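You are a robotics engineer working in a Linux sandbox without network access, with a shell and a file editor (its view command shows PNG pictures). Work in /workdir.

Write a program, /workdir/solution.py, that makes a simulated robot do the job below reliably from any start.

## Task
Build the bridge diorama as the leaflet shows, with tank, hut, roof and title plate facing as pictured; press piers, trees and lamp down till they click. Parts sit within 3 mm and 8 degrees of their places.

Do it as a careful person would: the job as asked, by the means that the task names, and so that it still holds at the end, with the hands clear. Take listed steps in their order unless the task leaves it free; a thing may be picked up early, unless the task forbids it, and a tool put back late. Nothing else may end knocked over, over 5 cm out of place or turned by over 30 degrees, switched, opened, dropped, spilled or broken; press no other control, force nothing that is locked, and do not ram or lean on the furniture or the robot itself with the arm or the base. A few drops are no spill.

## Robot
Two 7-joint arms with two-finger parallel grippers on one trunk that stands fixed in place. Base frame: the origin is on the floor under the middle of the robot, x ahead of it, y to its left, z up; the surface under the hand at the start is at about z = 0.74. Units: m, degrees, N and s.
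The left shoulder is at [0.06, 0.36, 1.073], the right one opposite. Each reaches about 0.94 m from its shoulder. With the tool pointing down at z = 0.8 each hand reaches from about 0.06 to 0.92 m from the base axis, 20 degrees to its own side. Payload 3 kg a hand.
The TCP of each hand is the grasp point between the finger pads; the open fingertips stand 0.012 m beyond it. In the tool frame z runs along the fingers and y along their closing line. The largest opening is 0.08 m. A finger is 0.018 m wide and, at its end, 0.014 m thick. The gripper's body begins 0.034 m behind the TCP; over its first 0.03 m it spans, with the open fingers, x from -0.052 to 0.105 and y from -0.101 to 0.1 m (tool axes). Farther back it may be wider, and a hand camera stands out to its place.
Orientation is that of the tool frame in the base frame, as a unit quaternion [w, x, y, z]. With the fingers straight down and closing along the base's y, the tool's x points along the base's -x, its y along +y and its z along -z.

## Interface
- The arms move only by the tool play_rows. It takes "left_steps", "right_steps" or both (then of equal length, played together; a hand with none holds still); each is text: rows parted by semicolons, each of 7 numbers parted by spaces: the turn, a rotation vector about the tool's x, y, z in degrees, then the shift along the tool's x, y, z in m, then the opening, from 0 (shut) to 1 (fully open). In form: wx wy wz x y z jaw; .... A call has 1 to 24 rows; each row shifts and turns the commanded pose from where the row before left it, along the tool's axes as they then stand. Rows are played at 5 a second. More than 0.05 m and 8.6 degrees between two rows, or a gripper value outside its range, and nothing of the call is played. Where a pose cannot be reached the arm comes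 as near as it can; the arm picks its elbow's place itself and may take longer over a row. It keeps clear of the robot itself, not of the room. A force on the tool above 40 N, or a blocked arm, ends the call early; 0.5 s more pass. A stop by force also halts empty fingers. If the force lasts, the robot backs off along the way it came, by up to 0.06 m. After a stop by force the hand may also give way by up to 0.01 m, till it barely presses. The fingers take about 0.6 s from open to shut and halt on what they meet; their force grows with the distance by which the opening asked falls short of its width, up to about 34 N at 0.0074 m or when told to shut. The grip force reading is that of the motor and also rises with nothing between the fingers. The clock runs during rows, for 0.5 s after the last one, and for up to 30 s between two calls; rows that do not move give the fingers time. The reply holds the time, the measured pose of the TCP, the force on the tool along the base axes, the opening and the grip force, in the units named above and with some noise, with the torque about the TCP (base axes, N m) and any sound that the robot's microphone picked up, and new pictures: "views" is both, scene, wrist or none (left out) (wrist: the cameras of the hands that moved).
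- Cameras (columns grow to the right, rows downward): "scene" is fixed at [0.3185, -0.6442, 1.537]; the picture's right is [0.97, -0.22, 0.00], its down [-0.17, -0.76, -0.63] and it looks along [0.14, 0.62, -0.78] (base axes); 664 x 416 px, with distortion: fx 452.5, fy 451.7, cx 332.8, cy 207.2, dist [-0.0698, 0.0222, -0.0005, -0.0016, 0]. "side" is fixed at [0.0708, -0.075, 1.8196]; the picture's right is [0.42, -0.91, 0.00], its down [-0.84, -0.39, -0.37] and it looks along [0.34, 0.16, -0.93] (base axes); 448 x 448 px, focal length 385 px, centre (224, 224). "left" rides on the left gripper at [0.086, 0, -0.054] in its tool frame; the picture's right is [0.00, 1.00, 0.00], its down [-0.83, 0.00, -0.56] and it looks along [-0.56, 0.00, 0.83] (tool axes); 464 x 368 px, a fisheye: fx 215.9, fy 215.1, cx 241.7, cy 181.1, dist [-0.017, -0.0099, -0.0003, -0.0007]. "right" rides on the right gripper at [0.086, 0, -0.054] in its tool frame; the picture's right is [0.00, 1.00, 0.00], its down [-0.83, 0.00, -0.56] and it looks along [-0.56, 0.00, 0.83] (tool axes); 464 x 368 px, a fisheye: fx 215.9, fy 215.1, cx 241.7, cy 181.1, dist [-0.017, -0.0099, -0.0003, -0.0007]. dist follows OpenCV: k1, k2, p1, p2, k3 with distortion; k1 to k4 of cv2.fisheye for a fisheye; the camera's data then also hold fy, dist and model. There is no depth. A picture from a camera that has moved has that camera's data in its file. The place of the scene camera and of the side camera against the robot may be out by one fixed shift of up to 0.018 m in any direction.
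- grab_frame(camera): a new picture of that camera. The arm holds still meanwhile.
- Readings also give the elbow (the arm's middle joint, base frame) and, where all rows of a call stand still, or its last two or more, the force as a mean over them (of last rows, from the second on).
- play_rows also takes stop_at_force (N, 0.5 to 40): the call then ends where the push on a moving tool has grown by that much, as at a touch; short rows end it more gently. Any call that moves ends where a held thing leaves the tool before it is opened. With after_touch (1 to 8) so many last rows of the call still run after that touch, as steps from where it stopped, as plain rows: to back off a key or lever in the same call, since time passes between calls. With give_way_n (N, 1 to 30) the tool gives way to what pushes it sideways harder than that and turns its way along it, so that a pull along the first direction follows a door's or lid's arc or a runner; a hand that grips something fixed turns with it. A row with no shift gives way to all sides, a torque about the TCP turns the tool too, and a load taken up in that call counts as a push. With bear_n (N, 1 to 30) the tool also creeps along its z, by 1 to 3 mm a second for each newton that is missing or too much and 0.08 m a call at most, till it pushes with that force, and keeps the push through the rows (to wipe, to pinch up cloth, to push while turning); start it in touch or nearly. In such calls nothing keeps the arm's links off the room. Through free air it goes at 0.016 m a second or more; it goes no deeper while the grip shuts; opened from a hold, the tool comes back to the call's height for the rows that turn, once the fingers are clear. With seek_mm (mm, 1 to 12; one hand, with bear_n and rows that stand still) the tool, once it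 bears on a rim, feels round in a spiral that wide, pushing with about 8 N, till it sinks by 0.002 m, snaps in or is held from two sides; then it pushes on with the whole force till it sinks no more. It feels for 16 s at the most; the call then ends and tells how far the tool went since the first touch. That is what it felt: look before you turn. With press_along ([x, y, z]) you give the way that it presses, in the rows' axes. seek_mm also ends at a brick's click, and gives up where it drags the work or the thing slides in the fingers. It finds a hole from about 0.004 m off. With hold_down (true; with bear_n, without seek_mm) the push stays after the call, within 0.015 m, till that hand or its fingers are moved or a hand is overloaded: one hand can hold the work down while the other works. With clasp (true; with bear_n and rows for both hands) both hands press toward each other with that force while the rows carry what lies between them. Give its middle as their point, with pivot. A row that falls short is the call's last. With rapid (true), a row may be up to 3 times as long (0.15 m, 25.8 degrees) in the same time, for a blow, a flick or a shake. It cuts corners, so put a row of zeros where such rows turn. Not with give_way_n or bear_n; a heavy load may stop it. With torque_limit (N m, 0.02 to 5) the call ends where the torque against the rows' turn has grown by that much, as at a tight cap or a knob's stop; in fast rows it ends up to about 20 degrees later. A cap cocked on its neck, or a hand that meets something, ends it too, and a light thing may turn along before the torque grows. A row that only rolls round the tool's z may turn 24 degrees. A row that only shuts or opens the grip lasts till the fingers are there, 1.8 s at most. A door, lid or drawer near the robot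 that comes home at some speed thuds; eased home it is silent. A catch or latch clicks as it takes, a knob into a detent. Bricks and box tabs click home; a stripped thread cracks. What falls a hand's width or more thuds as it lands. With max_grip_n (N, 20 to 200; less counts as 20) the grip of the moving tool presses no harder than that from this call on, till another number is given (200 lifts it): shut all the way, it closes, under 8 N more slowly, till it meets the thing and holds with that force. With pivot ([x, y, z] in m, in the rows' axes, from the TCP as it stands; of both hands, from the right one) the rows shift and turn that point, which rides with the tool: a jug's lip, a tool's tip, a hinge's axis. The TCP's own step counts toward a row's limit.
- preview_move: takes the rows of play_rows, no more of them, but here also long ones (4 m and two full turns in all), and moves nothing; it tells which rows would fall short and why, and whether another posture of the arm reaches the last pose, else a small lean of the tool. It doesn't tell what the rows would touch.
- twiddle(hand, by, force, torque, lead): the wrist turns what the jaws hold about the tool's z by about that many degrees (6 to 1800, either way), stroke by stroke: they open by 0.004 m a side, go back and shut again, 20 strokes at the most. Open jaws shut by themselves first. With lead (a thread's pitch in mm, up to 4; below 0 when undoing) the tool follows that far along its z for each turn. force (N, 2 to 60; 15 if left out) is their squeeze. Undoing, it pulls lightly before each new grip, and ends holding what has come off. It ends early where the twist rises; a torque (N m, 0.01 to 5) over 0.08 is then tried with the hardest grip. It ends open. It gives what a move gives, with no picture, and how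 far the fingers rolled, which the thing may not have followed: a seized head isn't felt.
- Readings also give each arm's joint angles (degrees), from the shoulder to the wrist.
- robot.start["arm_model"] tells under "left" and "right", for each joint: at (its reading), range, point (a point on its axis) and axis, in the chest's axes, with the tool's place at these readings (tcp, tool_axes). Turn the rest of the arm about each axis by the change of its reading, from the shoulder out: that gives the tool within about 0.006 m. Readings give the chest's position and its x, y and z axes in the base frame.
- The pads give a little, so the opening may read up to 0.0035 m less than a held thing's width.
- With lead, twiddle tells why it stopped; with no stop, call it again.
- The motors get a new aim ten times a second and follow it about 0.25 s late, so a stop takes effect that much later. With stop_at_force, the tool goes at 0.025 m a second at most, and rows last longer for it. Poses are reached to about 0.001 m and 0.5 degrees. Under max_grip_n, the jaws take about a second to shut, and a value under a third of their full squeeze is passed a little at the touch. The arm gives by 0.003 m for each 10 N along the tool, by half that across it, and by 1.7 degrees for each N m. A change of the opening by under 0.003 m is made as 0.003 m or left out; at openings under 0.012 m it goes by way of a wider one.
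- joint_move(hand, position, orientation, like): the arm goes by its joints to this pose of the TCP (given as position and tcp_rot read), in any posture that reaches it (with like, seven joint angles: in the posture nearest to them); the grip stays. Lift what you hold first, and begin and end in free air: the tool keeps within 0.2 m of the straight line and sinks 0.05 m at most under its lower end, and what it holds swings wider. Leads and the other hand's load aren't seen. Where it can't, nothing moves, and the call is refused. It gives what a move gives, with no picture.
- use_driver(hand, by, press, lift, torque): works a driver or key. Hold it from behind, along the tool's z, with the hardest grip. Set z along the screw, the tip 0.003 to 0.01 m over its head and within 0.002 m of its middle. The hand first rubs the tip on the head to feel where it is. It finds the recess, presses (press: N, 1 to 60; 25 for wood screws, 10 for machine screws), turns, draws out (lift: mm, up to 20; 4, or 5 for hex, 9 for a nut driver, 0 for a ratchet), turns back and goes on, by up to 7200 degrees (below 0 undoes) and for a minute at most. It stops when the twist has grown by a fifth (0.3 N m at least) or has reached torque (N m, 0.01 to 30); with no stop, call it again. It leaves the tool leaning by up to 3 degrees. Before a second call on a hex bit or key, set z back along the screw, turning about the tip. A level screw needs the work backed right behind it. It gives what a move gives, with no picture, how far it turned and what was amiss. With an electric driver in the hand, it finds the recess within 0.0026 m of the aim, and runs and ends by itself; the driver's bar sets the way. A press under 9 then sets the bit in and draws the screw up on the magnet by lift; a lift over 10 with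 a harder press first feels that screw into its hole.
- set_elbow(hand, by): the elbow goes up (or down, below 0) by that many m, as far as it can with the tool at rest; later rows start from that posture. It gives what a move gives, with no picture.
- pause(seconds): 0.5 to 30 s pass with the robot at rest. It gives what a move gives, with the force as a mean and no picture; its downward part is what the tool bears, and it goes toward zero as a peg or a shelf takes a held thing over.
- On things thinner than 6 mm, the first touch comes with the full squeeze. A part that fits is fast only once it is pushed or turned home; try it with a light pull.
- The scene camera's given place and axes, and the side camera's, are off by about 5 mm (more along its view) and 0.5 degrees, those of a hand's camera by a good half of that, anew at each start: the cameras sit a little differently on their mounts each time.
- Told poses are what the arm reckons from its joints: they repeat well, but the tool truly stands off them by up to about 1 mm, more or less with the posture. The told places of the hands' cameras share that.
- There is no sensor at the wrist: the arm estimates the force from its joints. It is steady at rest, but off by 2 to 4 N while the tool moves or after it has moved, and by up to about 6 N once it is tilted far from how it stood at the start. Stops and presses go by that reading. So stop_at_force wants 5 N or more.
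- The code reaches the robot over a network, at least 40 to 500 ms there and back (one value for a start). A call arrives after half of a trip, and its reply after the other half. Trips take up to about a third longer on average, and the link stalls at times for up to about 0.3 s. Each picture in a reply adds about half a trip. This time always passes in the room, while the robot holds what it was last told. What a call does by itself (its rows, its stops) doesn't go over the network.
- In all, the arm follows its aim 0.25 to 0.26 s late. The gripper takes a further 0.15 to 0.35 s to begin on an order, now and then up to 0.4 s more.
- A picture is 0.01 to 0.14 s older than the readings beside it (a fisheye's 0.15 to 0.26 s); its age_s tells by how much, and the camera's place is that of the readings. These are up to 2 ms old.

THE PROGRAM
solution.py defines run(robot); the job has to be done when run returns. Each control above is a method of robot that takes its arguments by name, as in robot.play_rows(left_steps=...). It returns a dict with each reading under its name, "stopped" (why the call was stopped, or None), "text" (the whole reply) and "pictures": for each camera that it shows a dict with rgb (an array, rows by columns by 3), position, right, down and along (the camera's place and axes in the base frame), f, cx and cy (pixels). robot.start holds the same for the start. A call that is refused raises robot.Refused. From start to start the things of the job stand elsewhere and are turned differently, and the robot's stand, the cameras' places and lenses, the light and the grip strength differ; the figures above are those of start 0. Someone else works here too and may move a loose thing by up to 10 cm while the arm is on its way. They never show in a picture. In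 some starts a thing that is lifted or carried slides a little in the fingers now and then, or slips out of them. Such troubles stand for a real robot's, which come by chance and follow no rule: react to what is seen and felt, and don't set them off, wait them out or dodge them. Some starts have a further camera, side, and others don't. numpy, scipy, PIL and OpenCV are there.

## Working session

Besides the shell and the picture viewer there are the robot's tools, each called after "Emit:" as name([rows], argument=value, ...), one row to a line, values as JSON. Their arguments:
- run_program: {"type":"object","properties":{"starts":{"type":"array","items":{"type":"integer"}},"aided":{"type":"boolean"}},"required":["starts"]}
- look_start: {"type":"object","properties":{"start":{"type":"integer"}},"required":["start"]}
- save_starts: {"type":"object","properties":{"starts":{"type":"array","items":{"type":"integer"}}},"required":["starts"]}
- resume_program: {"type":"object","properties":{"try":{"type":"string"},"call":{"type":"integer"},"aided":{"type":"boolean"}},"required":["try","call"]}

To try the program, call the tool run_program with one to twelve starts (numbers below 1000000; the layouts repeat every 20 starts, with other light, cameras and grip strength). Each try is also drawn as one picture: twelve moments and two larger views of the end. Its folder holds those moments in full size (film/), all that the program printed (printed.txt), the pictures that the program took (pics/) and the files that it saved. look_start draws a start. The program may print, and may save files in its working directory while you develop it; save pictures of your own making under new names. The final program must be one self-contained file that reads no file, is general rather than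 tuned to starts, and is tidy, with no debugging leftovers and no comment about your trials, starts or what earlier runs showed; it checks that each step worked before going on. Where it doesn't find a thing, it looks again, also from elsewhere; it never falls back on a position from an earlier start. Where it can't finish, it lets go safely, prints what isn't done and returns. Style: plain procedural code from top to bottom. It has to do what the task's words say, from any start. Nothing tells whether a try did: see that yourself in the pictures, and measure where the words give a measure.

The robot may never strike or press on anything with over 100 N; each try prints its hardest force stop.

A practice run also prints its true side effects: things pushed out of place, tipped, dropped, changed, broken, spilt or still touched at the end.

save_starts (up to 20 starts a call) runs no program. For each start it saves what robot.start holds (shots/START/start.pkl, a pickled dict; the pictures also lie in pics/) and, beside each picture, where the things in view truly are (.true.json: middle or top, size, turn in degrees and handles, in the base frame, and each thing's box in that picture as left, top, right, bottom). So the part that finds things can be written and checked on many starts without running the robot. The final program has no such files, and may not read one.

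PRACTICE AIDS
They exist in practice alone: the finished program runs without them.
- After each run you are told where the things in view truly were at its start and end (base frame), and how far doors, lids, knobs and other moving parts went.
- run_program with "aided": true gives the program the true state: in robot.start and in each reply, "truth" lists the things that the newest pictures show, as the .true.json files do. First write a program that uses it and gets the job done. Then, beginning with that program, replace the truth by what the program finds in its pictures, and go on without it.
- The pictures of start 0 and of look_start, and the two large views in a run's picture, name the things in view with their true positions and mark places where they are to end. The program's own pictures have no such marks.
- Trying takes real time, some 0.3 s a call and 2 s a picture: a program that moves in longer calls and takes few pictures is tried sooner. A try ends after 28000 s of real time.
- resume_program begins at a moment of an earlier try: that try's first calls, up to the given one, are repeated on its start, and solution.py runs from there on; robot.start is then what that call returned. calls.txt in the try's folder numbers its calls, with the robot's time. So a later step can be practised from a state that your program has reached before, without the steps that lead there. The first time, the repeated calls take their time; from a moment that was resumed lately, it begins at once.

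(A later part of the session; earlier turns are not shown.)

Emit:
run_program(starts=[31,34,35,37,38,21,22,23,24,26,27,29], aided=true)

```text
start 31: the program ran to its end; ended at 1930 s after 1557 calls; force stops 0; side effects: none; picture: runs/017_start31/film.png
truly, at the start (base frame, m): diorama base middle [0.45, 0.228, 0.765], turned 109.0 degrees; bridge truss middle [0.483, 0.539, 0.757], turned -111.0 degrees; bridge truss middle [0.548, 0.517, 0.757], turned -95.0 degrees; bridge deck middle [0.396, 0.51, 0.745], turned -93.0 degrees; guard hut middle [0.255, 0.134, 0.757], turned 17.0 degrees; hut roof middle [0.49, -0.163, 0.751], turned -32.0 degrees; title plate middle [0.261, 0.046, 0.749], turned 26.0 degrees; forest green model middle [0.286, -0.143, 0.757], turned -31.0 degrees; bridge pier middle [0.253, 0.395, 0.75], turned 29.0 degrees; model tree middle [0.58, -0.266, 0.753], turned -90.0 degrees; bridge pier middle [0.322, 0.553, 0.75], turned -162.0 degrees; model tree middle [0.524, -0.258, 0.753], turned -97.0 degrees; model street lamp middle [0.35, -0.271, 0.748], turned -149.0 degrees; diorama leaflet middle [0.719, 0.244, 0.873], turned -88.0 degrees; yellow flock jar middle [0.786, 0.52, 0.776], turned -74.0 degrees
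truly, at the end (base frame, m): diorama base middle [0.449, 0.228, 0.765], turned 109.0 degrees; bridge truss middle [0.415, 0.216, 0.791], turned 109.0 degrees; bridge truss middle [0.483, 0.239, 0.791], turned 109.0 degrees; bridge deck middle [0.449, 0.228, 0.78], turned 109.0 degrees; guard hut middle [0.255, 0.134, 0.757], turned 17.0 degrees; hut roof middle [0.49, -0.163, 0.751], turned -32.0 degrees; title plate middle [0.38, -0.064, 0.749], turned 120.0 degrees; forest green model middle [0.452, 0.22, 0.798], turned -71.0 degrees; bridge pier middle [0.436, 0.266, 0.767], turned 109.0 degrees; model tree middle [0.58, -0.266, 0.753], turned -90.0 degrees; bridge pier middle [0.462, 0.19, 0.767], turned -71.0 degrees; model tree middle [0.524, -0.258, 0.753], turned -97.0 degrees; model street lamp middle [0.35, -0.271, 0.748], turned -149.0 degrees
truly, parts that move: green gift box lid flap turns from 90 (shut) to 0 (open) degrees: 0 at the start, 0 to 0 on the way, 0 at the end; green gift box lid turns from 90 (shut) to 0 (open) degrees: 0 at the start, 0 to 0 on the way, 0 at the end; green gift box right lid wing turns from 90 (shut) to 0 (open) degrees: 0 at the start, 0 to 0 on the way, 0 at the end
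Trying again: the plate does not go into its place.
Trying again: the plate does not go into its place.
Trying again: the plate does not go into its place.
Trying again: the plate does not go into its place.
Trying again: the plate does not go into its place.
Trying again: the plate does not go into its place.
Trying again: the plate does not go into its place.
Trying again: the plate does not go into its place.
Trying again: the plate does not go into its place.
Trying again: the plate does not go into its place.
Not done: plate, hut, roof, lamp, tree, tree

start 34: the program ran to its end; ended at 860 s after 491 calls; force stops 0; side effects: none; picture: runs/017_start34/film.png
truly, at the start (base frame, m): diorama base middle [0.486, 0.006, 0.765], turned -89.0 degrees; bridge truss middle [0.53, 0.339, 0.757], turned -102.0 degrees; bridge truss middle [0.606, 0.328, 0.757], turned -80.0 degrees; bridge deck middle [0.445, 0.322, 0.745], turned -77.0 degrees; guard hut middle [0.321, 0.023, 0.757], turned -179.0 degrees; hut roof middle [0.484, -0.234, 0.751], turned 125.0 degrees; title plate middle [0.329, -0.196, 0.749], turned 120.0 degrees; forest green model middle [0.363, -0.468, 0.757], turned -22.0 degrees; bridge pier middle [0.343, 0.421, 0.75], turned 144.0 degrees; model tree middle [0.632, -0.425, 0.753], turned -91.0 degrees; bridge pier middle [0.323, 0.207, 0.75], turned -80.0 degrees; model tree middle [0.32, -0.299, 0.753], turned 4.0 degrees; model street lamp middle [0.489, -0.319, 0.748], turned 121.0 degrees; diorama leaflet middle [0.781, 0.046, 0.873], turned -80.0 degrees; yellow flock jar middle [0.836, 0.32, 0.776], turned -74.0 degrees; brown flock jar middle [0.848, 0.395, 0.776], turned -88.0 degrees
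truly, at the end (base frame, m): diorama base middle [0.487, 0.006, 0.765], turned -89.0 degrees; bridge truss middle [0.523, 0.006, 0.791], turned 92.0 degrees; bridge truss middle [0.451, 0.004, 0.791], turned -88.0 degrees; bridge deck middle [0.486, 0.005, 0.78], turned -89.0 degrees; guard hut middle [0.547, -0.113, 0.799], turned -89.0 degrees; hut roof middle [0.547, -0.113, 0.82], turned 91.0 degrees; title plate middle [0.415, 0.004, 0.763], turned -88.0 degrees; forest green model middle [0.487, -0.002, 0.798], turned -89.0 degrees; bridge pier middle [0.487, -0.034, 0.767], turned 92.0 degrees; model tree middle [0.542, 0.129, 0.822], turned 151.0 degrees; bridge pier middle [0.486, 0.046, 0.767], turned -89.0 degrees; model tree middle [0.428, 0.112, 0.822], turned 133.0 degrees; model street lamp middle [0.443, -0.098, 0.816], turned -114.0 degrees
truly, parts that move: green gift box lid flap turns from 90 (shut) to 0 (open) degrees: 0 at the start, 0 to 0 on the way, 0 at the end; green gift box lid turns from 90 (shut) to 0 (open) degrees: 0 at the start, 0 to 0 on the way, 0 at the end; green gift box right lid wing turns from 90 (shut) to 0 (open) degrees: 0 at the start, 0 to 0 on the way, 0 at the end
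No hand can bring a deck to its place.
Not done: deck

start 35: the program ran to its end; ended at 496 s after 286 calls; force stops 0; side effects: none; picture: runs/017_start35/film.png
truly, at the start (base frame, m): diorama base middle [0.466, 0.08, 0.765], turned -97.0 degrees; bridge truss middle [0.643, 0.365, 0.757], turned -82.0 degrees; bridge truss middle [0.731, 0.394, 0.757], turned -96.0 degrees; bridge deck middle [0.553, 0.374, 0.745], turned -71.0 degrees; guard hut middle [0.834, -0.387, 0.757], turned 179.0 degrees; hut roof middle [0.634, -0.036, 0.751], turned -170.0 degrees; title plate middle [0.524, -0.133, 0.749], turned 13.0 degrees; forest green model middle [0.486, -0.281, 0.757], turned -113.0 degrees; bridge pier middle [0.433, 0.379, 0.75], turned 83.0 degrees; model tree middle [0.665, -0.254, 0.753], turned 54.0 degrees; bridge pier middle [0.661, 0.229, 0.75], turned 95.0 degrees; model tree middle [0.625, -0.122, 0.753], turned 91.0 degrees; model street lamp middle [0.756, -0.372, 0.748], turned -86.0 degrees; diorama leaflet middle [0.868, 0.022, 0.873], turned -101.0 degrees
truly, at the end (base frame, m): diorama base middle [0.466, 0.08, 0.765], turned -97.0 degrees; bridge truss middle [0.502, 0.075, 0.791], turned -97.0 degrees; bridge truss middle [0.43, 0.084, 0.791], turned -97.0 degrees; bridge deck middle [0.466, 0.08, 0.78], turned -97.0 degrees; guard hut middle [0.834, -0.387, 0.757], turned 179.0 degrees; hut roof middle [0.634, -0.036, 0.751], turned -170.0 degrees; title plate middle [0.394, 0.089, 0.763], turned -97.0 degrees; forest green model middle [0.466, 0.073, 0.798], turned -97.0 degrees; bridge pier middle [0.461, 0.04, 0.767], turned -97.0 degrees; model tree middle [0.665, -0.254, 0.753], turned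 54.0 degrees; bridge pier middle [0.471, 0.12, 0.767], turned -97.0 degrees; model tree middle [0.625, -0.122, 0.753], turned 91.0 degrees; model street lamp middle [0.756, -0.372, 0.748], turned -86.0 degrees
truly, parts that move: green gift box lid flap turns from 90 (shut) to 0 (open) degrees: 0 at the start, 0 to 0 on the way, 0 at the end
Trying again: the pier has slipped out of the fingers.
No hand can bring a hut to its place.
Not done: hut, roof, lamp, tree, tree

start 37: the program ran to its end; ended at 1026 s after 598 calls; force stops 0; side effects: none; picture: runs/017_start37/film.png
truly, at the start (base frame, m): diorama base middle [0.446, 0.19, 0.765], turned -85.0 degrees; bridge truss middle [0.546, 0.532, 0.757], turned -96.0 degrees; bridge truss middle [0.613, 0.451, 0.757], turned -89.0 degrees; bridge deck middle [0.471, 0.509, 0.745], turned 76.0 degrees; guard hut middle [0.396, -0.071, 0.757], turned -101.0 degrees; hut roof middle [0.29, -0.033, 0.751], turned -28.0 degrees; title plate middle [0.476, -0.276, 0.749], turned -109.0 degrees; forest green model middle [0.673, -0.213, 0.757], turned 2.0 degrees; bridge pier middle [0.357, 0.482, 0.75], turned -31.0 degrees; model tree middle [0.627, 0.034, 0.753], turned -79.0 degrees; bridge pier middle [0.286, 0.273, 0.75], turned -19.0 degrees; model tree middle [0.503, -0.118, 0.753], turned 140.0 degrees; model street lamp middle [0.291, 0.128, 0.748], turned -158.0 degrees; diorama leaflet middle [0.783, 0.22, 0.873], turned -85.0 degrees
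truly, at the end (base frame, m): diorama base middle [0.446, 0.19, 0.765], turned -85.0 degrees; bridge truss middle [0.41, 0.187, 0.791], turned 95.0 degrees; bridge truss middle [0.482, 0.194, 0.791], turned 95.0 degrees; bridge deck middle [0.447, 0.191, 0.78], turned -85.0 degrees; guard hut middle [0.514, 0.076, 0.799], turned -85.0 degrees; hut roof middle [0.514, 0.076, 0.82], turned 96.0 degrees; title plate middle [0.374, 0.184, 0.763], turned -85.0 degrees; forest green model middle [0.447, 0.183, 0.798], turned -85.0 degrees; bridge pier middle [0.45, 0.15, 0.767], turned -85.0 degrees; model tree middle [0.38, 0.292, 0.822], turned 11.0 degrees; bridge pier middle [0.442, 0.23, 0.767], turned 95.0 degrees; model tree middle [0.493, 0.317, 0.822], turned 25.0 degrees; model street lamp middle [0.41, 0.084, 0.816], turned -21.0 degrees
truly, parts that move: green gift box lid flap turns from 90 (shut) to 0 (open) degrees: 0 at the start, 0 to 0 on the way, 0 at the end; green gift box lid turns from 90 (shut) to 0 (open) degrees: 0 at the start, 0 to 0 on the way, 0 at the end; green gift box left lid wing turns from 90 (shut) to 0 (open) degrees: 0 at the start, 0 to 0 on the way, 0 at the end; green gift box right lid wing turns from 90 (shut) to 0 (open) degrees: 0 at the start, 0 to 0 on the way, 0 at the end
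Trying again: the truss has slipped out of the fingers.
Trying again: the roof has slipped out of the fingers.
Trying again: the fingers did not close on the roof.
Trying again: the tree has slipped out of the fingers.
The diorama is built.

start 38: the program ran to its end; ended at 756 s after 452 calls; force stops 0; side effects: none; picture: runs/017_start38/film.png
truly, at the start (base frame, m): diorama base middle [0.563, 0.103, 0.765], turned -86.0 degrees; bridge truss middle [0.584, 0.382, 0.757], turned -97.0 degrees; bridge truss middle [0.629, 0.409, 0.757], turned -91.0 degrees; bridge deck middle [0.401, 0.461, 0.745], turned -154.0 degrees; guard hut middle [0.474, -0.134, 0.757], turned -11.0 degrees; hut roof middle [0.406, 0.022, 0.751], turned -70.0 degrees; title plate middle [0.324, -0.312, 0.749], turned 92.0 degrees; forest green model middle [0.431, -0.235, 0.757], turned 180.0 degrees; bridge pier middle [0.38, 0.308, 0.75], turned -114.0 degrees; model tree middle [0.393, -0.146, 0.753], turned -95.0 degrees; bridge pier middle [0.37, 0.144, 0.75], turned -46.0 degrees; model tree middle [0.525, -0.335, 0.753], turned -95.0 degrees; model street lamp middle [0.606, -0.175, 0.748], turned -67.0 degrees; diorama leaflet middle [0.795, 0.143, 0.873], turned -91.0 degrees; yellow flock jar middle [0.886, 0.42, 0.776], turned -74.0 degrees
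truly, at the end (base frame, m): diorama base middle [0.563, 0.102, 0.765], turned -86.0 degrees; bridge truss middle [0.599, 0.105, 0.791], turned 94.0 degrees; bridge truss middle [0.527, 0.1, 0.791], turned 94.0 degrees; bridge deck middle [0.564, 0.103, 0.78], turned -86.0 degrees; guard hut middle [0.628, -0.014, 0.799], turned -87.0 degrees; hut roof middle [0.629, -0.014, 0.82], turned 93.0 degrees; title plate middle [0.491, 0.098, 0.763], turned -86.0 degrees; forest green model middle [0.564, 0.095, 0.798], turned -86.0 degrees; bridge pier middle [0.566, 0.062, 0.767], turned 94.0 degrees; model tree middle [0.501, 0.207, 0.822], turned 139.0 degrees; bridge pier middle [0.561, 0.142, 0.767], turned -86.0 degrees; model tree middle [0.614, 0.228, 0.822], turned 96.0 degrees; model street lamp middle [0.524, -0.002, 0.816], turned 90.0 degrees
truly, parts that move: green gift box lid flap turns from 90 (shut) to 0 (open) degrees: 0 at the start, 0 to 0 on the way, 0 at the end
No hand can bring a deck to its place.
Not done: deck

start 21: the program ran to its end; ended at 1041 s after 628 calls; force stops 0; side effects: dio roof is still touched; picture: runs/017_start21/film.png
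truly, at the start (base frame, m): diorama base middle [0.578, 0.083, 0.765], turned 8.0 degrees; bridge truss middle [0.672, 0.353, 0.757], turned -71.0 degrees; bridge truss middle [0.793, 0.326, 0.757], turned -76.0 degrees; bridge deck middle [0.596, 0.31, 0.745], turned -93.0 degrees; guard hut middle [0.535, -0.438, 0.757], turned 139.0 degrees; hut roof middle [0.488, -0.189, 0.751], turned -168.0 degrees; title plate middle [0.518, -0.354, 0.749], turned 80.0 degrees; forest green model middle [0.856, -0.367, 0.757], turned -130.0 degrees; bridge pier middle [0.49, 0.4, 0.75], turned 165.0 degrees; model tree middle [0.571, -0.106, 0.753], turned -166.0 degrees; bridge pier middle [0.503, 0.253, 0.75], turned -84.0 degrees; model tree middle [0.738, -0.247, 0.753], turned 111.0 degrees; model street lamp middle [0.442, -0.362, 0.748], turned 139.0 degrees; diorama leaflet middle [0.918, -0.014, 0.873], turned -88.0 degrees; yellow flock jar middle [0.986, 0.32, 0.776], turned -74.0 degrees
truly, at the end (base frame, m): diorama base middle [0.578, 0.084, 0.765], turned 8.0 degrees; bridge truss middle [0.573, 0.119, 0.791], turned 8.0 degrees; bridge truss middle [0.582, 0.048, 0.791], turned -172.0 degrees; bridge deck middle [0.578, 0.083, 0.78], turned -172.0 degrees; guard hut middle [0.689, 0.156, 0.799], turned 8.0 degrees; hut roof middle [0.498, 0.494, 1.238], turned -17.0 degrees; title plate middle [0.587, 0.012, 0.763], turned 8.0 degrees; forest green model middle [0.584, 0.085, 0.798], turned 8.0 degrees; bridge pier middle [0.617, 0.089, 0.767], turned 8.0 degrees; model tree middle [0.566, -0.075, 0.754], turned 100.0 degrees; bridge pier middle [0.538, 0.078, 0.767], turned -172.0 degrees; model tree middle [0.738, -0.247, 0.753], turned 111.0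 degrees; model street lamp middle [0.442, -0.362, 0.748], turned 139.0 degrees
truly, parts that move: green gift box lid flap turns from 90 (shut) to 0 (open) degrees: 0 at the start, 0 to 0 on the way, 0 at the end; green gift box lid turns from 90 (shut) to 0 (open) degrees: 0 at the start, 0 to 0 on the way, 0 at the end; green gift box left lid wing turns from 90 (shut) to 0 (open) degrees: 0 at the start, 0 to 0 on the way, 0 at the end; green gift box right lid wing turns from 90 (shut) to 0 (open) degrees: 0 at the start, 0 to 0 on the way, 0 at the end
Trying again: the pier has slipped out of the fingers.
Trying again: the roof has slipped out of the fingers.
Trying again: the fingers did not close on the roof.
Trying again: the fingers did not close on the roof.
Trying again: the fingers did not close on the roof.
Trying again: the fingers did not close on the roof.
Trying again: the fingers did not close on the roof.
Trying again: the fingers did not close on the roof.
Trying again: the fingers did not close on the roof.
Trying again: the fingers did not close on the roof.
Trying again: the fingers did not close on the roof.
Trying again: the fingers did not close on the roof.
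Trying again: the fingers did not close on the roof.
Trying again: the fingers did not close on the roof.
Trying again: the fingers did not close on the roof.
Trying again: the fingers did not close on the roof.
Trying again: the fingers did not close on the roof.
Trying again: the fingers did not close on the roof.
Trying again: the fingers did not close on the roof.
Trying again: the fingers did not close on the roof.
Trying again: the fingers did not close on the roof.
Not done: roof, lamp, tree, tree

start 22: the program ran to its end; ended at 852 s after 502 calls; force stops 0; side effects: none; picture: runs/017_start22/film.png
truly, at the start (base frame, m): diorama base middle [0.561, 0.15, 0.765], turned -90.0 degrees; bridge truss middle [0.648, 0.454, 0.757], turned -90.0 degrees; bridge truss middle [0.736, 0.439, 0.757], turned -96.0 degrees; bridge deck middle [0.525, 0.412, 0.745], turned 172.0 degrees; guard hut middle [0.715, -0.164, 0.757], turned 81.0 degrees; hut roof middle [0.73, -0.088, 0.751], turned -73.0 degrees; title plate middle [0.545, -0.186, 0.749], turned 106.0 degrees; forest green model middle [0.427, -0.341, 0.757], turned -67.0 degrees; bridge pier middle [0.705, 0.204, 0.75], turned -29.0 degrees; model tree middle [0.5, -0.076, 0.753], turned 71.0 degrees; bridge pier middle [0.414, 0.277, 0.75], turned 123.0 degrees; model tree middle [0.41, -0.092, 0.753], turned -14.0 degrees; model street lamp middle [0.763, -0.331, 0.748], turned -55.0 degrees
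truly, at the end (base frame, m): diorama base middle [0.561, 0.15, 0.765], turned -90.0 degrees; bridge truss middle [0.597, 0.149, 0.791], turned -90.0 degrees; bridge truss middle [0.525, 0.149, 0.791], turned 90.0 degrees; bridge deck middle [0.561, 0.149, 0.78], turned 90.0 degrees; guard hut middle [0.617, 0.03, 0.799], turned -90.0 degrees; hut roof middle [0.617, 0.03, 0.82], turned -90.0 degrees; title plate middle [0.489, 0.15, 0.763], turned -90.0 degrees; forest green model middle [0.562, 0.142, 0.798], turned -90.0 degrees; bridge pier middle [0.561, 0.19, 0.767], turned -90.0 degrees; model tree middle [0.505, 0.258, 0.822], turned 75.0 degrees; bridge pier middle [0.561, 0.11, 0.767], turned -90.0 degrees; model tree middle [0.619, 0.272, 0.822], turned 109.0 degrees; model street lamp middle [0.515, 0.048, 0.816], turned -51.0 degrees
truly, parts that move: green gift box lid flap turns from 90 (shut) to 0 (open) degrees: 0 at the start, 0 to 0 on the way, 0 at the end; green gift box left lid wing turns from 90 (shut) to 0 (open) degrees: 0 at the start, 0 to 0 on the way, 0 at the end; green gift box lid turns from 90 (shut) to 0 (open) degrees: 0 at the start, 0 to 0 on the way, 0 at the end
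Trying again: the tree has slipped out of the fingers.
The diorama is built.

start 23: the program ran to its end; ended at 891 s after 525 calls; force stops 0; side effects: none; picture: runs/017_start23/film.png
truly, at the start (base frame, m): diorama base middle [0.388, 0.058, 0.765], turned -87.0 degrees; bridge truss middle [0.487, 0.381, 0.757], turned -79.0 degrees; bridge truss middle [0.639, 0.276, 0.757], turned -52.0 degrees; bridge deck middle [0.404, 0.338, 0.745], turned 91.0 degrees; guard hut middle [0.321, -0.178, 0.757], turned 87.0 degrees; hut roof middle [0.613, -0.327, 0.751], turned 159.0 degrees; title plate middle [0.241, -0.034, 0.749], turned 64.0 degrees; forest green model middle [0.455, -0.502, 0.757], turned -142.0 degrees; bridge pier middle [0.298, 0.498, 0.75], turned 26.0 degrees; model tree middle [0.372, -0.249, 0.753], turned 9.0 degrees; bridge pier middle [0.276, 0.349, 0.75], turned -128.0 degrees; model tree middle [0.347, -0.378, 0.753], turned 38.0 degrees; model street lamp middle [0.241, -0.143, 0.748], turned 119.0 degrees; blue retail carton middle [0.806, -0.353, 0.815], turned -92.0 degrees; blue retail carton middle [0.806, -0.35, 0.765], turned -88.0 degrees; diorama leaflet middle [0.673, -0.04, 0.873], turned -92.0 degrees
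truly, at the end (base frame, m): diorama base middle [0.388, 0.058, 0.765], turned -87.0 degrees; bridge truss middle [0.352, 0.057, 0.791], turned -87.0 degrees; bridge truss middle [0.424, 0.06, 0.791], turned 93.0 degrees; bridge deck middle [0.389, 0.058, 0.78], turned 92.0 degrees; guard hut middle [0.451, -0.059, 0.799], turned -87.0 degrees; hut roof middle [0.451, -0.059, 0.82], turned -87.0 degrees; title plate middle [0.317, 0.055, 0.763], turned -87.0 degrees; forest green model middle [0.389, 0.051, 0.798], turned -87.0 degrees; bridge pier middle [0.39, 0.018, 0.767], turned 93.0 degrees; model tree middle [0.328, 0.164, 0.822], turned 62.0 degrees; bridge pier middle [0.387, 0.098, 0.767], turned -87.0 degrees; model tree middle [0.441, 0.183, 0.822], turned -57.0 degrees; model street lamp middle [0.347, -0.046, 0.816], turned 73.0 degrees
truly, parts that move: green gift box lid flap turns from 90 (shut) to 0 (open) degrees: 0 at the start, 0 to 0 on the way, 0 at the end; green gift box right lid wing turns from 90 (shut) to 0 (open) degrees: 0 at the start, 0 to 0 on the way, 0 at the end; green gift box lid turns from 90 (shut) to 0 (open) degrees: 0 at the start, 0 to 0 on the way, 0 at the end; green gift box left lid wing turns from 90 (shut) to 0 (open) degrees: 0 at the start, 0 to 0 on the way, 0 at the end
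The diorama is built.

start 24: the program ran to its end; ended at 593 s after 304 calls; force stops 0; side effects: none; picture: runs/017_start24/film.png
truly, at the start (base frame, m): diorama base middle [0.575, 0.097, 0.765], turned 91.0 degrees; bridge truss middle [0.572, 0.384, 0.757], turned -89.0 degrees; bridge truss middle [0.795, 0.322, 0.757], turned -93.0 degrees; bridge deck middle [0.475, 0.48, 0.745], turned 47.0 degrees; guard hut middle [0.794, -0.274, 0.757], turned -56.0 degrees; hut roof middle [0.72, -0.297, 0.751], turned 0.0 degrees; title plate middle [0.454, -0.118, 0.749], turned -41.0 degrees; forest green model middle [0.638, -0.316, 0.757], turned 71.0 degrees; bridge pier middle [0.401, 0.258, 0.75], turned -3.0 degrees; model tree middle [0.475, -0.458, 0.753], turned 131.0 degrees; bridge pier middle [0.427, 0.084, 0.75], turned 169.0 degrees; model tree middle [0.593, -0.135, 0.753], turned 40.0 degrees; model street lamp middle [0.499, -0.225, 0.748], turned 145.0 degrees; diorama leaflet middle [0.803, 0.018, 0.873], turned -88.0 degrees; blue retail carton middle [0.956, -0.353, 0.815], turned -92.0 degrees
truly, at the end (base frame, m): diorama base middle [0.575, 0.097, 0.765], turned 91.0 degrees; bridge truss middle [0.539, 0.096, 0.791], turned -89.0 degrees; bridge truss middle [0.61, 0.097, 0.791], turned -89.0 degrees; bridge deck middle [0.575, 0.097, 0.78], turned -89.0 degrees; guard hut middle [0.794, -0.274, 0.757], turned -56.0 degrees; hut roof middle [0.72, -0.297, 0.751], turned 0.0 degrees; title plate middle [0.543, -0.038, 0.789], turned 14.0 degrees; forest green model middle [0.576, 0.103, 0.798], turned 91.0 degrees; bridge pier middle [0.574, 0.137, 0.767], turned 91.0 degrees; model tree middle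 [0.475, -0.458, 0.753], turned 131.0 degrees; bridge pier middle [0.575, 0.057, 0.767], turned 91.0 degrees; model tree middle [0.593, -0.135, 0.753], turned 40.0 degrees; model street lamp middle [0.499, -0.225, 0.748], turned 145.0 degrees
truly, parts that move: green gift box lid flap turns from 90 (shut) to 0 (open) degrees: 0 at the start, 0 to 0 on the way, 0 at the end
Trying again: the plate has slipped out of the fingers.
No hand can bring a plate to its place.
Not done: plate, hut, roof, lamp, tree, tree

start 26: the program ran to its end; ended at 1006 s after 561 calls; force stops 1, the hardest at 40 N; side effects: none; picture: runs/017_start26/film.png
truly, at the start (base frame, m): diorama base middle [0.377, 0.144, 0.765], turned 91.0 degrees; bridge truss middle [0.492, 0.504, 0.757], turned -80.0 degrees; bridge truss middle [0.541, 0.376, 0.757], turned -87.0 degrees; bridge deck middle [0.621, 0.478, 0.745], turned -92.0 degrees; guard hut middle [0.504, -0.321, 0.757], turned -13.0 degrees; hut roof middle [0.439, -0.125, 0.751], turned -80.0 degrees; title plate middle [0.374, -0.102, 0.749], turned -77.0 degrees; forest green model middle [0.578, -0.223, 0.757], turned -37.0 degrees; bridge pier middle [0.407, 0.402, 0.75], turned 5.0 degrees; model tree middle [0.573, -0.097, 0.753], turned -89.0 degrees; bridge pier middle [0.282, 0.52, 0.75], turned 128.0 degrees; model tree middle [0.349, -0.297, 0.753], turned 92.0 degrees; model street lamp middle [0.354, -0.195, 0.748], turned 156.0 degrees; blue retail carton middle [0.806, -0.253, 0.815], turned -92.0 degrees; diorama leaflet middle [0.724, 0.107, 0.873], turned -89.0 degrees; blue retail carton middle [0.806, -0.25, 0.765], turned -88.0 degrees
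truly, at the end (base frame, m): diorama base middle [0.377, 0.144, 0.765], turned 91.0 degrees; bridge truss middle [0.413, 0.145, 0.791], turned -89.0 degrees; bridge truss middle [0.341, 0.143, 0.791], turned -89.0 degrees; bridge deck middle [0.378, 0.143, 0.78], turned -89.0 degrees; guard hut middle [0.318, 0.263, 0.799], turned 91.0 degrees; hut roof middle [0.318, 0.263, 0.82], turned 91.0 degrees; title plate middle [0.449, 0.145, 0.763], turned 91.0 degrees; forest green model middle [0.378, 0.151, 0.798], turned 90.0 degrees; bridge pier middle [0.378, 0.104, 0.767], turned -89.0 degrees; model tree middle [0.434, 0.036, 0.822], turned -67.0 degrees; bridge pier middle [0.376, 0.184, 0.767], turned -89.0 degrees; model tree middle [0.321, 0.021, 0.822], turned -148.0 degrees; model street lamp middle [0.422, 0.246, 0.816], turned 138.0 degrees
truly, parts that move: green gift box lid flap turns from 90 (shut) to 0 (open) degrees: 0 at the start, 0 to 0 on the way, 0 at the end; green gift box lid turns from 90 (shut) to 0 (open) degrees: 0 at the start, 0 to 0 on the way, 0 at the end; green gift box right lid wing turns from 90 (shut) to 0 (open) degrees: 0 at the start, 0 to 0 on the way, 0 at the end
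Trying again: the left arm refuses a move: it found no way there; nothing moved.
Trying again: the left arm refuses a move: it found no way there; nothing moved.
Trying again: the left arm refuses a move: it found no way there; nothing moved.
Trying again: the tank has slipped out of the fingers.
The diorama is built.

start 27: the program ran to its end; ended at 843 s after 494 calls; force stops 0; side effects: none; picture: runs/017_start27/film.png
truly, at the start (base frame, m): diorama base middle [0.466, 0.115, 0.765], turned -90.0 degrees; bridge truss middle [0.487, 0.458, 0.757], turned -99.0 degrees; bridge truss middle [0.573, 0.393, 0.757], turned -82.0 degrees; bridge deck middle [0.347, 0.503, 0.745], turned -23.0 degrees; guard hut middle [0.365, -0.134, 0.757], turned 16.0 degrees; hut roof middle [0.379, -0.249, 0.751], turned 103.0 degrees; title plate middle [0.37, -0.19, 0.749], turned 5.0 degrees; forest green model middle [0.537, -0.359, 0.757], turned -148.0 degrees; bridge pier middle [0.373, 0.377, 0.75], turned 179.0 degrees; model tree middle [0.612, -0.064, 0.753], turned -73.0 degrees; bridge pier middle [0.309, 0.121, 0.75], turned 111.0 degrees; model tree middle [0.583, -0.222, 0.753], turned 68.0 degrees; model street lamp middle [0.365, -0.324, 0.748], turned -26.0 degrees; diorama leaflet middle [0.774, 0.068, 0.873], turned -91.0 degrees; yellow flock jar middle [0.836, 0.42, 0.776], turned -74.0 degrees; blue retail carton middle [0.856, -0.303, 0.815], turned -92.0 degrees
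truly, at the end (base frame, m): diorama base middle [0.466, 0.115, 0.765], turned -90.0 degrees; bridge truss middle [0.43, 0.115, 0.791], turned 90.0 degrees; bridge truss middle [0.502, 0.115, 0.791], turned -90.0 degrees; bridge deck middle [0.466, 0.116, 0.78], turned -90.0 degrees; guard hut middle [0.523, -0.005, 0.799], turned -90.0 degrees; hut roof middle [0.523, -0.005, 0.82], turned 90.0 degrees; title plate middle [0.394, 0.115, 0.763], turned -90.0 degrees; forest green model middle [0.467, 0.108, 0.798], turned -90.0 degrees; bridge pier middle [0.466, 0.075, 0.767], turned 90.0 degrees; model tree middle [0.41, 0.223, 0.822], turned -133.0 degrees; bridge pier middle [0.466, 0.155, 0.767], turned -90.0 degrees; model tree middle [0.524, 0.237, 0.822], turned 5.0 degrees; model street lamp middle [0.42, 0.013, 0.816], turned -95.0 degrees
truly, parts that move: green gift box lid flap turns from 90 (shut) to 0 (open) degrees: 0 at the start, 0 to 0 on the way, 0 at the end; green gift box lid turns from 90 (shut) to 0 (open) degrees: 0 at the start, 0 to 0 on the way, 0 at the end; green gift box left lid wing turns from 90 (shut) to 0 (open) degrees: 0 at the start, 0 to 0 on the way, 0 at the end
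The diorama is built.

start 29: the program ran to its end; ended at 1121 s after 579 calls; force stops 0; side effects: none; picture: runs/017_start29/film.png
truly, at the start (base frame, m): diorama base middle [0.588, 0.044, 0.765], turned 89.0 degrees; bridge truss middle [0.558, 0.311, 0.757], turned -96.0 degrees; bridge truss middle [0.654, 0.414, 0.757], turned -120.0 degrees; bridge deck middle [0.451, 0.477, 0.745], turned -157.0 degrees; guard hut middle [0.618, -0.201, 0.757], turned 114.0 degrees; hut roof middle [0.417, 0.008, 0.751], turned -171.0 degrees; title plate middle [0.506, -0.216, 0.749], turned 176.0 degrees; forest green model middle [0.642, -0.35, 0.757], turned 170.0 degrees; bridge pier middle [0.443, 0.315, 0.75], turned 69.0 degrees; model tree middle [0.511, -0.432, 0.753], turned -130.0 degrees; bridge pier middle [0.408, 0.222, 0.75], turned 176.0 degrees; model tree middle [0.681, -0.275, 0.753], turned -15.0 degrees; model street lamp middle [0.678, -0.187, 0.748], turned 81.0 degrees; diorama leaflet middle [0.858, 0.017, 0.873], turned -96.0 degrees
truly, at the end (base frame, m): diorama base middle [0.589, 0.044, 0.765], turned 89.0 degrees; bridge truss middle [0.553, 0.045, 0.791], turned -91.0 degrees; bridge truss middle [0.625, 0.044, 0.791], turned -91.0 degrees; bridge deck middle [0.589, 0.044, 0.78], turned 89.0 degrees; guard hut middle [0.534, 0.166, 0.799], turned 89.0 degrees; hut roof middle [0.534, 0.165, 0.82], turned -91.0 degrees; title plate middle [0.661, 0.043, 0.763], turned 89.0 degrees; forest green model middle [0.588, 0.051, 0.798], turned 89.0 degrees; bridge pier middle [0.589, 0.084, 0.767], turned 89.0 degrees; model tree middle [0.528, -0.076, 0.822], turned -119.0 degrees; bridge pier middle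 [0.588, 0.004, 0.767], turned 89.0 degrees; model tree middle [0.642, -0.065, 0.822], turned -91.0 degrees; model street lamp middle [0.637, 0.145, 0.816], turned 122.0 degrees
truly, parts that move: green gift box lid flap turns from 90 (shut) to 0 (open) degrees: 0 at the start, 0 to 0 on the way, 0 at the end; green gift box lid turns from 90 (shut) to 0 (open) degrees: 0 at the start, 0 to 0 on the way, 0 at the end; green gift box left lid wing turns from 90 (shut) to 0 (open) degrees: 0 at the start, 0 to 0 on the way, 0 at the end
The diorama is built.
```

```bash
cd /workdir && ls && wc -l src/*.py && cat mk.sh && ls runs | tail -15
```

```text
__pycache__
dev
mk.sh
mont.py
pics
runs
shots
solution.py
src
src_bak1
src_bak2
start0
tmp
tools_truth.py
   25 src/00_head.py
  116 src/10_geometry.py
  112 src/20_models.py
   99 src/30_camera.py
  100 src/32_fit.py
  289 src/34_find.py
  265 src/40_arm.py
  215 src/45_look.py
  260 src/50_plan.py
  214 src/60_handle.py
   89 src/70_job.py
 1784 total
#!/bin/bash
cd /workdir; if [ "$1" = final ]; then cat src/*.py > solution.py; else cat src/*.py dev/debug.py > solution.py; fi; python3 -m py_compile solution.py && python3 -m pyflakes solution.py 2>/dev/null | head
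016_start19
016_start5
016_start8
017_start21
017_start22
017_start23
017_start24
017_start26
017_start27
017_start29
017_start31
017_start34
017_start35
017_start37
017_start38
```

```bash
cd /workdir && cat src/00_head.py src/10_geometry.py src/20_models.py
```

```text
"""Builds the bridge diorama with two arms and their hand cameras."""
import math
from itertools import product
from types import SimpleNamespace as Record

import cv2
import numpy as np
from scipy import ndimage
from scipy.sparse.csgraph import dijkstra
from scipy.spatial import ConvexHull, cKDTree
from scipy.spatial.transform import Rotation

MM = 0.001
FAR = 9.0
TABLE = 0.74
HANDS = ("left", "right")
SIDE = {"left": 1, "right": -1}
DOWN = np.diag([-1.0, 1.0, -1.0, 1.0])

world = Record()
arms = {}


class Trouble(Exception):
    """A step did not go as planned."""

# ---------------------------------------------------------------- geometry

def unit(v):
    v = np.asarray(v, float)
    return v / np.linalg.norm(v, axis=-1, keepdims=True)


def frame(position=(0, 0, 0), axes=np.eye(3)):
    T = np.eye(4)
    T[:3, :3], T[:3, 3] = axes, position
    return T


def shift(x=0, y=0, z=0):
    """A translation, given in mm."""
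    return frame(np.array([x, y, z]) * MM)


def turn(axis, degrees):
    vector = np.eye(3)["xyz".index(axis)] * math.radians(degrees)
    return frame(axes=cv2.Rodrigues(vector)[0])


def twist(v):
    """The small motion with shift v[:3] and rotation vector v[3:]."""
    return frame(v[:3], cv2.Rodrigues(np.array(v[3:6], float))[0])


def inv(T):
    return frame(-T[:3, :3].T @ T[:3, 3], T[:3, :3].T)


def apply(T, points):
    return np.asarray(points) @ T[:3, :3].T + T[:3, 3]


def rotvec(T):
    skew = (T[..., (2, 0, 1), (1, 2, 0)] - T[..., (1, 2, 0), (2, 0, 1)]) / 2 + 1e-12
    sine = np.linalg.norm(skew, axis=-1, keepdims=True)
    return skew / sine * np.arctan2(sine, (T[..., (0, 1, 2), (0, 1, 2)].sum(-1, keepdims=True) - 1) / 2)


def apart(A, B):
    """Distance in mm and angle in degrees between two poses."""
    D = inv(A) @ B
    return np.linalg.norm(D[:3, 3]) / MM, math.degrees(np.linalg.norm(rotvec(D)))


def on_table(x, y, yaw=0):
    return frame((x, y, TABLE)) @ turn("z", yaw)


def box(x0, x1, y0, y1, z0, z1):
    return [(x, y, z) for x in (x0, x1) for y in (y0, y1) for z in (z0, z1)]


def prism(axis, start, end, outline):
    """A convex outline drawn out along one axis."""
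    return [np.insert(corner, "xyz".index(axis), at) for at in (start, end)
            for corner in np.array(outline, float)]


def lathe(outline, x=0, y=0, sides=16):
    """A convex outline of (radius, height) turned about an upright axis."""
    return [(x + r * math.cos(a), y + r * math.sin(a), z) for r, z in outline
            for a in np.arange(sides) * 2 * math.pi / sides]


def make_shape(solids, spacing=4):
    """Planes, edges and surface points of a union of convex (material, corners in mm)."""
    planes, first, edges, corners, skin = [], [], [], [], []
    for _, points in solids:
        points = np.array(points, float) * MM
        hull = ConvexHull(points)
        alike = np.abs(hull.equations[:, None] - hull.equations).max(2) < 1e-5
        kept, face = np.unique(alike.argmax(1), return_inverse=True)
        face, known = face + len(planes), sum(map(len, corners))
        for i, triangle in enumerate(hull.simplices):
            edges += [(*(np.delete(triangle, j) + known), face[i], face[other])
                      for j, other in enumerate(hull.neighbors[i]) if face[i] < face[other]]
            a, b, c = points[triangle]
            n = int(np.ptp(points[triangle], axis=0).max() / (spacing * MM)) + 2
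            s, t = np.tril_indices(n + 1)
            skin.append(a + np.outer(s - t, b - a) / n + np.outer(t, c - a) / n)
        first.append(len(planes))
        planes += list(hull.equations[kept])
        corners.append(points)
    skin = np.concatenate(skin)
    skin = skin[np.unique(np.round(skin / (0.7 * spacing * MM)), axis=0, return_index=True)[1]]
    planes, vertices = np.array(planes), np.concatenate(corners)
    owner = np.repeat(np.arange(len(first)), np.diff(first + [len(planes)]))
    materials = [solids[i][0].split()[0 if up > 0.9 else -1] for i, up in zip(owner, planes[:, 2])]
    return Record(normals=planes[:, :3], offsets=planes[:, 3], first=np.array(first), owner=owner,
                  edges=np.array(edges), vertices=vertices, solids=corners, skin=skin,
                  materials=np.array([MATERIALS.index(name) for name in materials]),
                  middle=(vertices.min(0) + vertices.max(0)) / 2,
                  radius=np.linalg.norm(np.ptp(vertices, axis=0)) / 2)


def outside(shape, points):
    """How far each point lies outside each solid of a shape, at least."""
    return np.maximum.reduceat(points @ shape.normals.T + shape.offsets, shape.first, axis=1)


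def cast(shape, origin, directions):
    """Range and face of the first hit of each ray on a shape; FAR and -1 for a miss."""
    slope = directions @ shape.normals.T
    slope[np.abs(slope) < 1e-9] = 1e-9
    crossing = -(shape.normals @ origin + shape.offsets) / slope
    entries = np.where(slope < 0, crossing, -FAR)
    enter = np.maximum.reduceat(entries, shape.first, axis=1)
    leave = np.minimum.reduceat(np.where(slope > 0, crossing, FAR), shape.first, axis=1)
    enter = np.where((enter < leave) & (enter > 0), enter, FAR)
    face = np.where(shape.owner == enter.argmin(1)[:, None], entries, -FAR).argmax(1)
    return enter.min(1), np.where(enter.min(1) < FAR, face, -1)

# ---------------------------------------------------------------- the kit

# Warmth, greenness and log brightness against the table; spread of hue and of brightness.
COLOURS = {
    "table": (0.0, 0.0, 0.0, 0.0, 0.25),
    "plinth": (0.115, -0.017, -1.4, 0.008, 0.3),
    "soil": (0.093, 0.017, -1.0, 0.006, 0.3),
    "water": (-0.185, 0.046, -0.6, 0.008, 0.35),
    "grass": (0.126, 0.152, -0.55, 0.012, 0.3),
    "road": (0.155, 0.022, -0.35, 0.002, 0.3),
    "stone": (0.042, 0.01, -0.45, 0.002, 0.45),
    "lug": (0.042, 0.01, -0.7, 0.002, 0.45),
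    "peg": (0.045, 0.02, -0.2, 0.012, 0.4),
    "wood": (0.198, 0.004, -0.65, 0.003, 0.35),
    "steel": (0.3, -0.112, -1.0, 0.004, 0.35),
    "olive": (0.089, 0.076, -1.05, 0.015, 0.35),
    "barrel": (0.07, 0.062, -0.65, 0.008, 0.3),
    "brass": (0.335, 0.072, -0.65, 0.006, 0.4),
    "wall": (0.067, 0.017, -0.65, 0.003, 0.55),
    "door": (-0.2, -0.021, -1.3, 0.006, 0.35),
    "glass": (-0.035, 0.003, -1.4, 0.008, 0.3),
    "tile": (0.33, -0.12, -0.8, 0.004, 0.35),
    "iron": (-0.005, 0.0, -1.35, 0.003, 0.22),
    "glow": (0.13, 0.035, -0.2, 0.006, 0.3),
    "bark": (0.128, -0.006, -1.35, 0.005, 0.35),
    "leaves": (0.077, 0.204, -1.0, 0.008, 0.35),
    "paper": (0.025, 0.01, -0.2, 0.005, 0.3),
    "ink": (0.06, 0.05, -1.1, 0.08, 0.2),
    "robot": (0.004, 0.006, -0.8, 0.003, 0.6),
}
MATERIALS = list(COLOURS)
PALETTE = np.array(list(COLOURS.values()), np.float32)
BOTH = (-1, 1)
PEGS = [(102, -46), (-108, -56), (-122, 58)]


def fence(material, x, y, half_x, half_y, wall, z0, z1):
    """Four walls round a rectangle."""
    return ([(material, box(x + s * half_x, x + s * (half_x + wall), y - half_y - wall, y + half_y + wall, z0, z1))
             for s in BOTH] +
            [(material, box(x - half_x - wall, x + half_x + wall, y + s * half_y, y + s * (half_y + wall), z0, z1))
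             for s in BOTH])


def strut(x0, x1):
    return prism("y", -2, 2, [(x0 - 1.5, 5), (x0 + 1.5, 5), (x1 + 1.5, 31), (x1 - 1.5, 31)])


def printed(outline):
    """A picture on the leaflet's leaning face, given across it and up it."""
    return "ink", [(u, v / 2 - 96.5 - proud, v * 0.866) for u, v in outline for proud in (-1, 0.3)]


SOLIDS = {
    "leaflet": [("paper", prism("x", -210, 210, [(-96.5, 0), (56.5, 265), (60, 265), (96.5, 0)])),
                printed([(38, 10), (165, 10), (165, 78), (38, 78)]),
                printed([(-160, 30), (-67, 11), (-45, 43), (-58, 55), (-139, 71)])],
    "base": [("plinth", box(-162, 162, -88, 88, 2.7, 12)), ("plinth", box(-145, 145, -70, 70, 0, 2.7)),
             ("water", box(-76.8, 76.8, -84, 84, 12, 12.7)), ("stone", box(105.7, 134.3, 42.7, 71.3, 42, 47))]
    + [("grass on soil", box(76.8 * s, 158 * s, 27.8 * t, 84 * t, 12, 42)) for s in BOTH for t in BOTH]
    + [("road on soil", box(76.8 * s, 158 * s, -27.8, 27.8, 12, 42)) for s in BOTH]
    + fence("stone", -40, 0, 10.7, 44.8, 2.7, 12, 18.8) + fence("stone", 40, 0, 10.7, 44.8, 2.7, 12, 18.8)
    + fence("plinth", 0, -72, 38.3, 7.3, 2.9, 12, 18.7)
    + [("peg", lathe([(3, 42), (3, 49), (2, 51)], x, y, 8)) for x, y in PEGS],
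    "pier": [("stone", box(-10, 10, -44, 44, 0, 20))]
    + [("lug", box(-10, 10, a * s, b * s, 20, 26)) for s in BOTH for a, b in ((28.6, 31.6), (40.6, 44))],
    "deck": [("wood", box(-75, 75, -28, 28, 0, 8))] + [("wood", box(-75, 75, 25.3 * s, 28 * s, 8, 10.6)) for s in BOTH],
    "truss": [("steel", box(-75, 75, -4, 4, 0, 7)), ("steel", box(-52, 52, -2.5, 2.5, 29.2, 33.7))]
    + [("steel", strut(a * s, b * s)) for s in BOTH for a, b in ((73.5, 49), (24.5, 49), (24.5, 0))],
    "tank": [("olive", [(x, y * s, z) for s in BOTH for x, y, z in (
                 (-55, 23.6, 0), (23.7, 23.6, 0), (-66.4, 25, 13.6), (-64.3, 25, 19), (29.6, 25, 15.6),
                 (16.6, 25, 19), (37, 17.5, 13.8))]),
             ("olive", [(x, y * s, z) for s in BOTH for x, y, z in (
                 (-38, 13.6, 18), (-23, 19.4, 18), (-5.5, 18, 18), (5, 5, 18),
                 (-34, 12.6, 32.2), (-21, 16.2, 32.2), (-3.4, 15.2, 32.2), (6, 5.4, 32.2))]),
             ("barrel", box(0, 67, -1.05, 1.05, 26.7, 28.8))],
    "plate": [("brass", prism("x", -38, 38, [(7, 0), (-7, 0), (-7, 6), (-2, 18.7), (7, 18.7)]))],
    "hut": fence("wall", 0, 0, 15, 15, 3, 0, 34)
    + [("door", box(-12, -1, -18.1, -17, 0, 26)), ("glass", box(4, 13, -18.1, -17, 14, 25))]
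    + [("glass", box(17 * s, 18.1 * s, -7, 7, 14, 25)) for s in BOTH],
    "roof": [("tile", prism("x", -21, 21, [(-22.2, 7), (22.2, 7), (22.2, 10), (0, 23.2), (-22.2, 10)])),
             ("wall", box(-14.5, 14.5, -14.5, 14.5, 0, 7))],
    "tree": [("bark", lathe([(12, 0), (12, 3)])), ("bark", lathe([(6.2, 3), (6.2, 10), (3.6, 14.5)], sides=8)),
             ("bark", lathe([(3.6, 14.5), (3.6, 21)], sides=8)),
             ("leaves", lathe([(8.3, 21), (13.2, 27), (14, 35), (14, 53), (11.9, 63), (8.7, 71), (2.4, 79)], sides=12))],
    "lamp": [("iron", lathe([(10, 0), (10, 3)])), ("iron", lathe([(7, 3), (7, 15), (2.8, 19)], sides=12)),
             ("iron", lathe([(2.8, 19), (1.95, 52)], sides=8)), ("glow", lathe([(2.9, 52), (5.1, 62)], sides=12)),
             ("iron", lathe([(7.2, 62), (7.2, 62.6), (0.3, 67)], sides=12))],
    "finger": [("robot", box(-10.5, 10.5, -1, 16, -9, 13.5)), ("robot", box(-13, 13, 4, 28, -50, -6))],
}
SHAPES = {kind: make_shape(solids, {"leaflet": 10, "base": 5}.get(kind, 3)) for kind, solids in SOLIDS.items()}

# The materials that a thing is recognised by.
LOOKS = {"base": "grass road water soil", "leaflet": "ink", "deck": "wood", "tank": "olive barrel", "roof": "tile",
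         "truss": "steel", "plate": "brass", "tree": "leaves bark", "hut": "wall door glass",
         "pier": "stone lug", "lamp": "iron glow"}
FIXTURES = ("base", "leaflet")
UPRIGHT = np.eye(4)
SIDES = [turn("x", 90), turn("x", -90), turn("y", 90), turn("y", -90), turn("x", 180)]
# The ways that a thing usually rests on the table.
USUAL_RESTS = {"pier": [UPRIGHT, turn("y", 90)], "tree": [UPRIGHT, turn("y", 88)], "lamp": [UPRIGHT, turn("y", 92.7)]}
# Turns that leave a part the same, and those that leave it only nearly the same.
SYMMETRY = {"pier": 2, "deck": 2, "truss": 2, "roof": 2, "tree": 12, "lamp": 12}
LOOKALIKES = {"hut": [turn("z", 90), turn("z", 180), turn("z", 270)], "plate": [turn("z", 180)],
              "tank": [shift(-29) @ turn("z", 180)], "pier": [shift(z=20) @ turn("x", 180)]}

# The leaflet's steps: each part with its place on the base (mm), facing as its model does.
STEPS = [("pier", -40, 0, 14), ("pier", 40, 0, 14), ("deck", 0, 0, 34), ("tank", 7, 0, 42),
         ("truss", 0, 36, 34), ("truss", 0, -36, 34), ("plate", 0, -72, 13.8), ("hut", 120, 57, 42),
         ("roof", 120, 57, 69), ("lamp", 102, -46, 42), ("tree", -108, -56, 42), ("tree", -122, 58, 42)]
CLICKING = ("pier", "tree", "lamp")
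```

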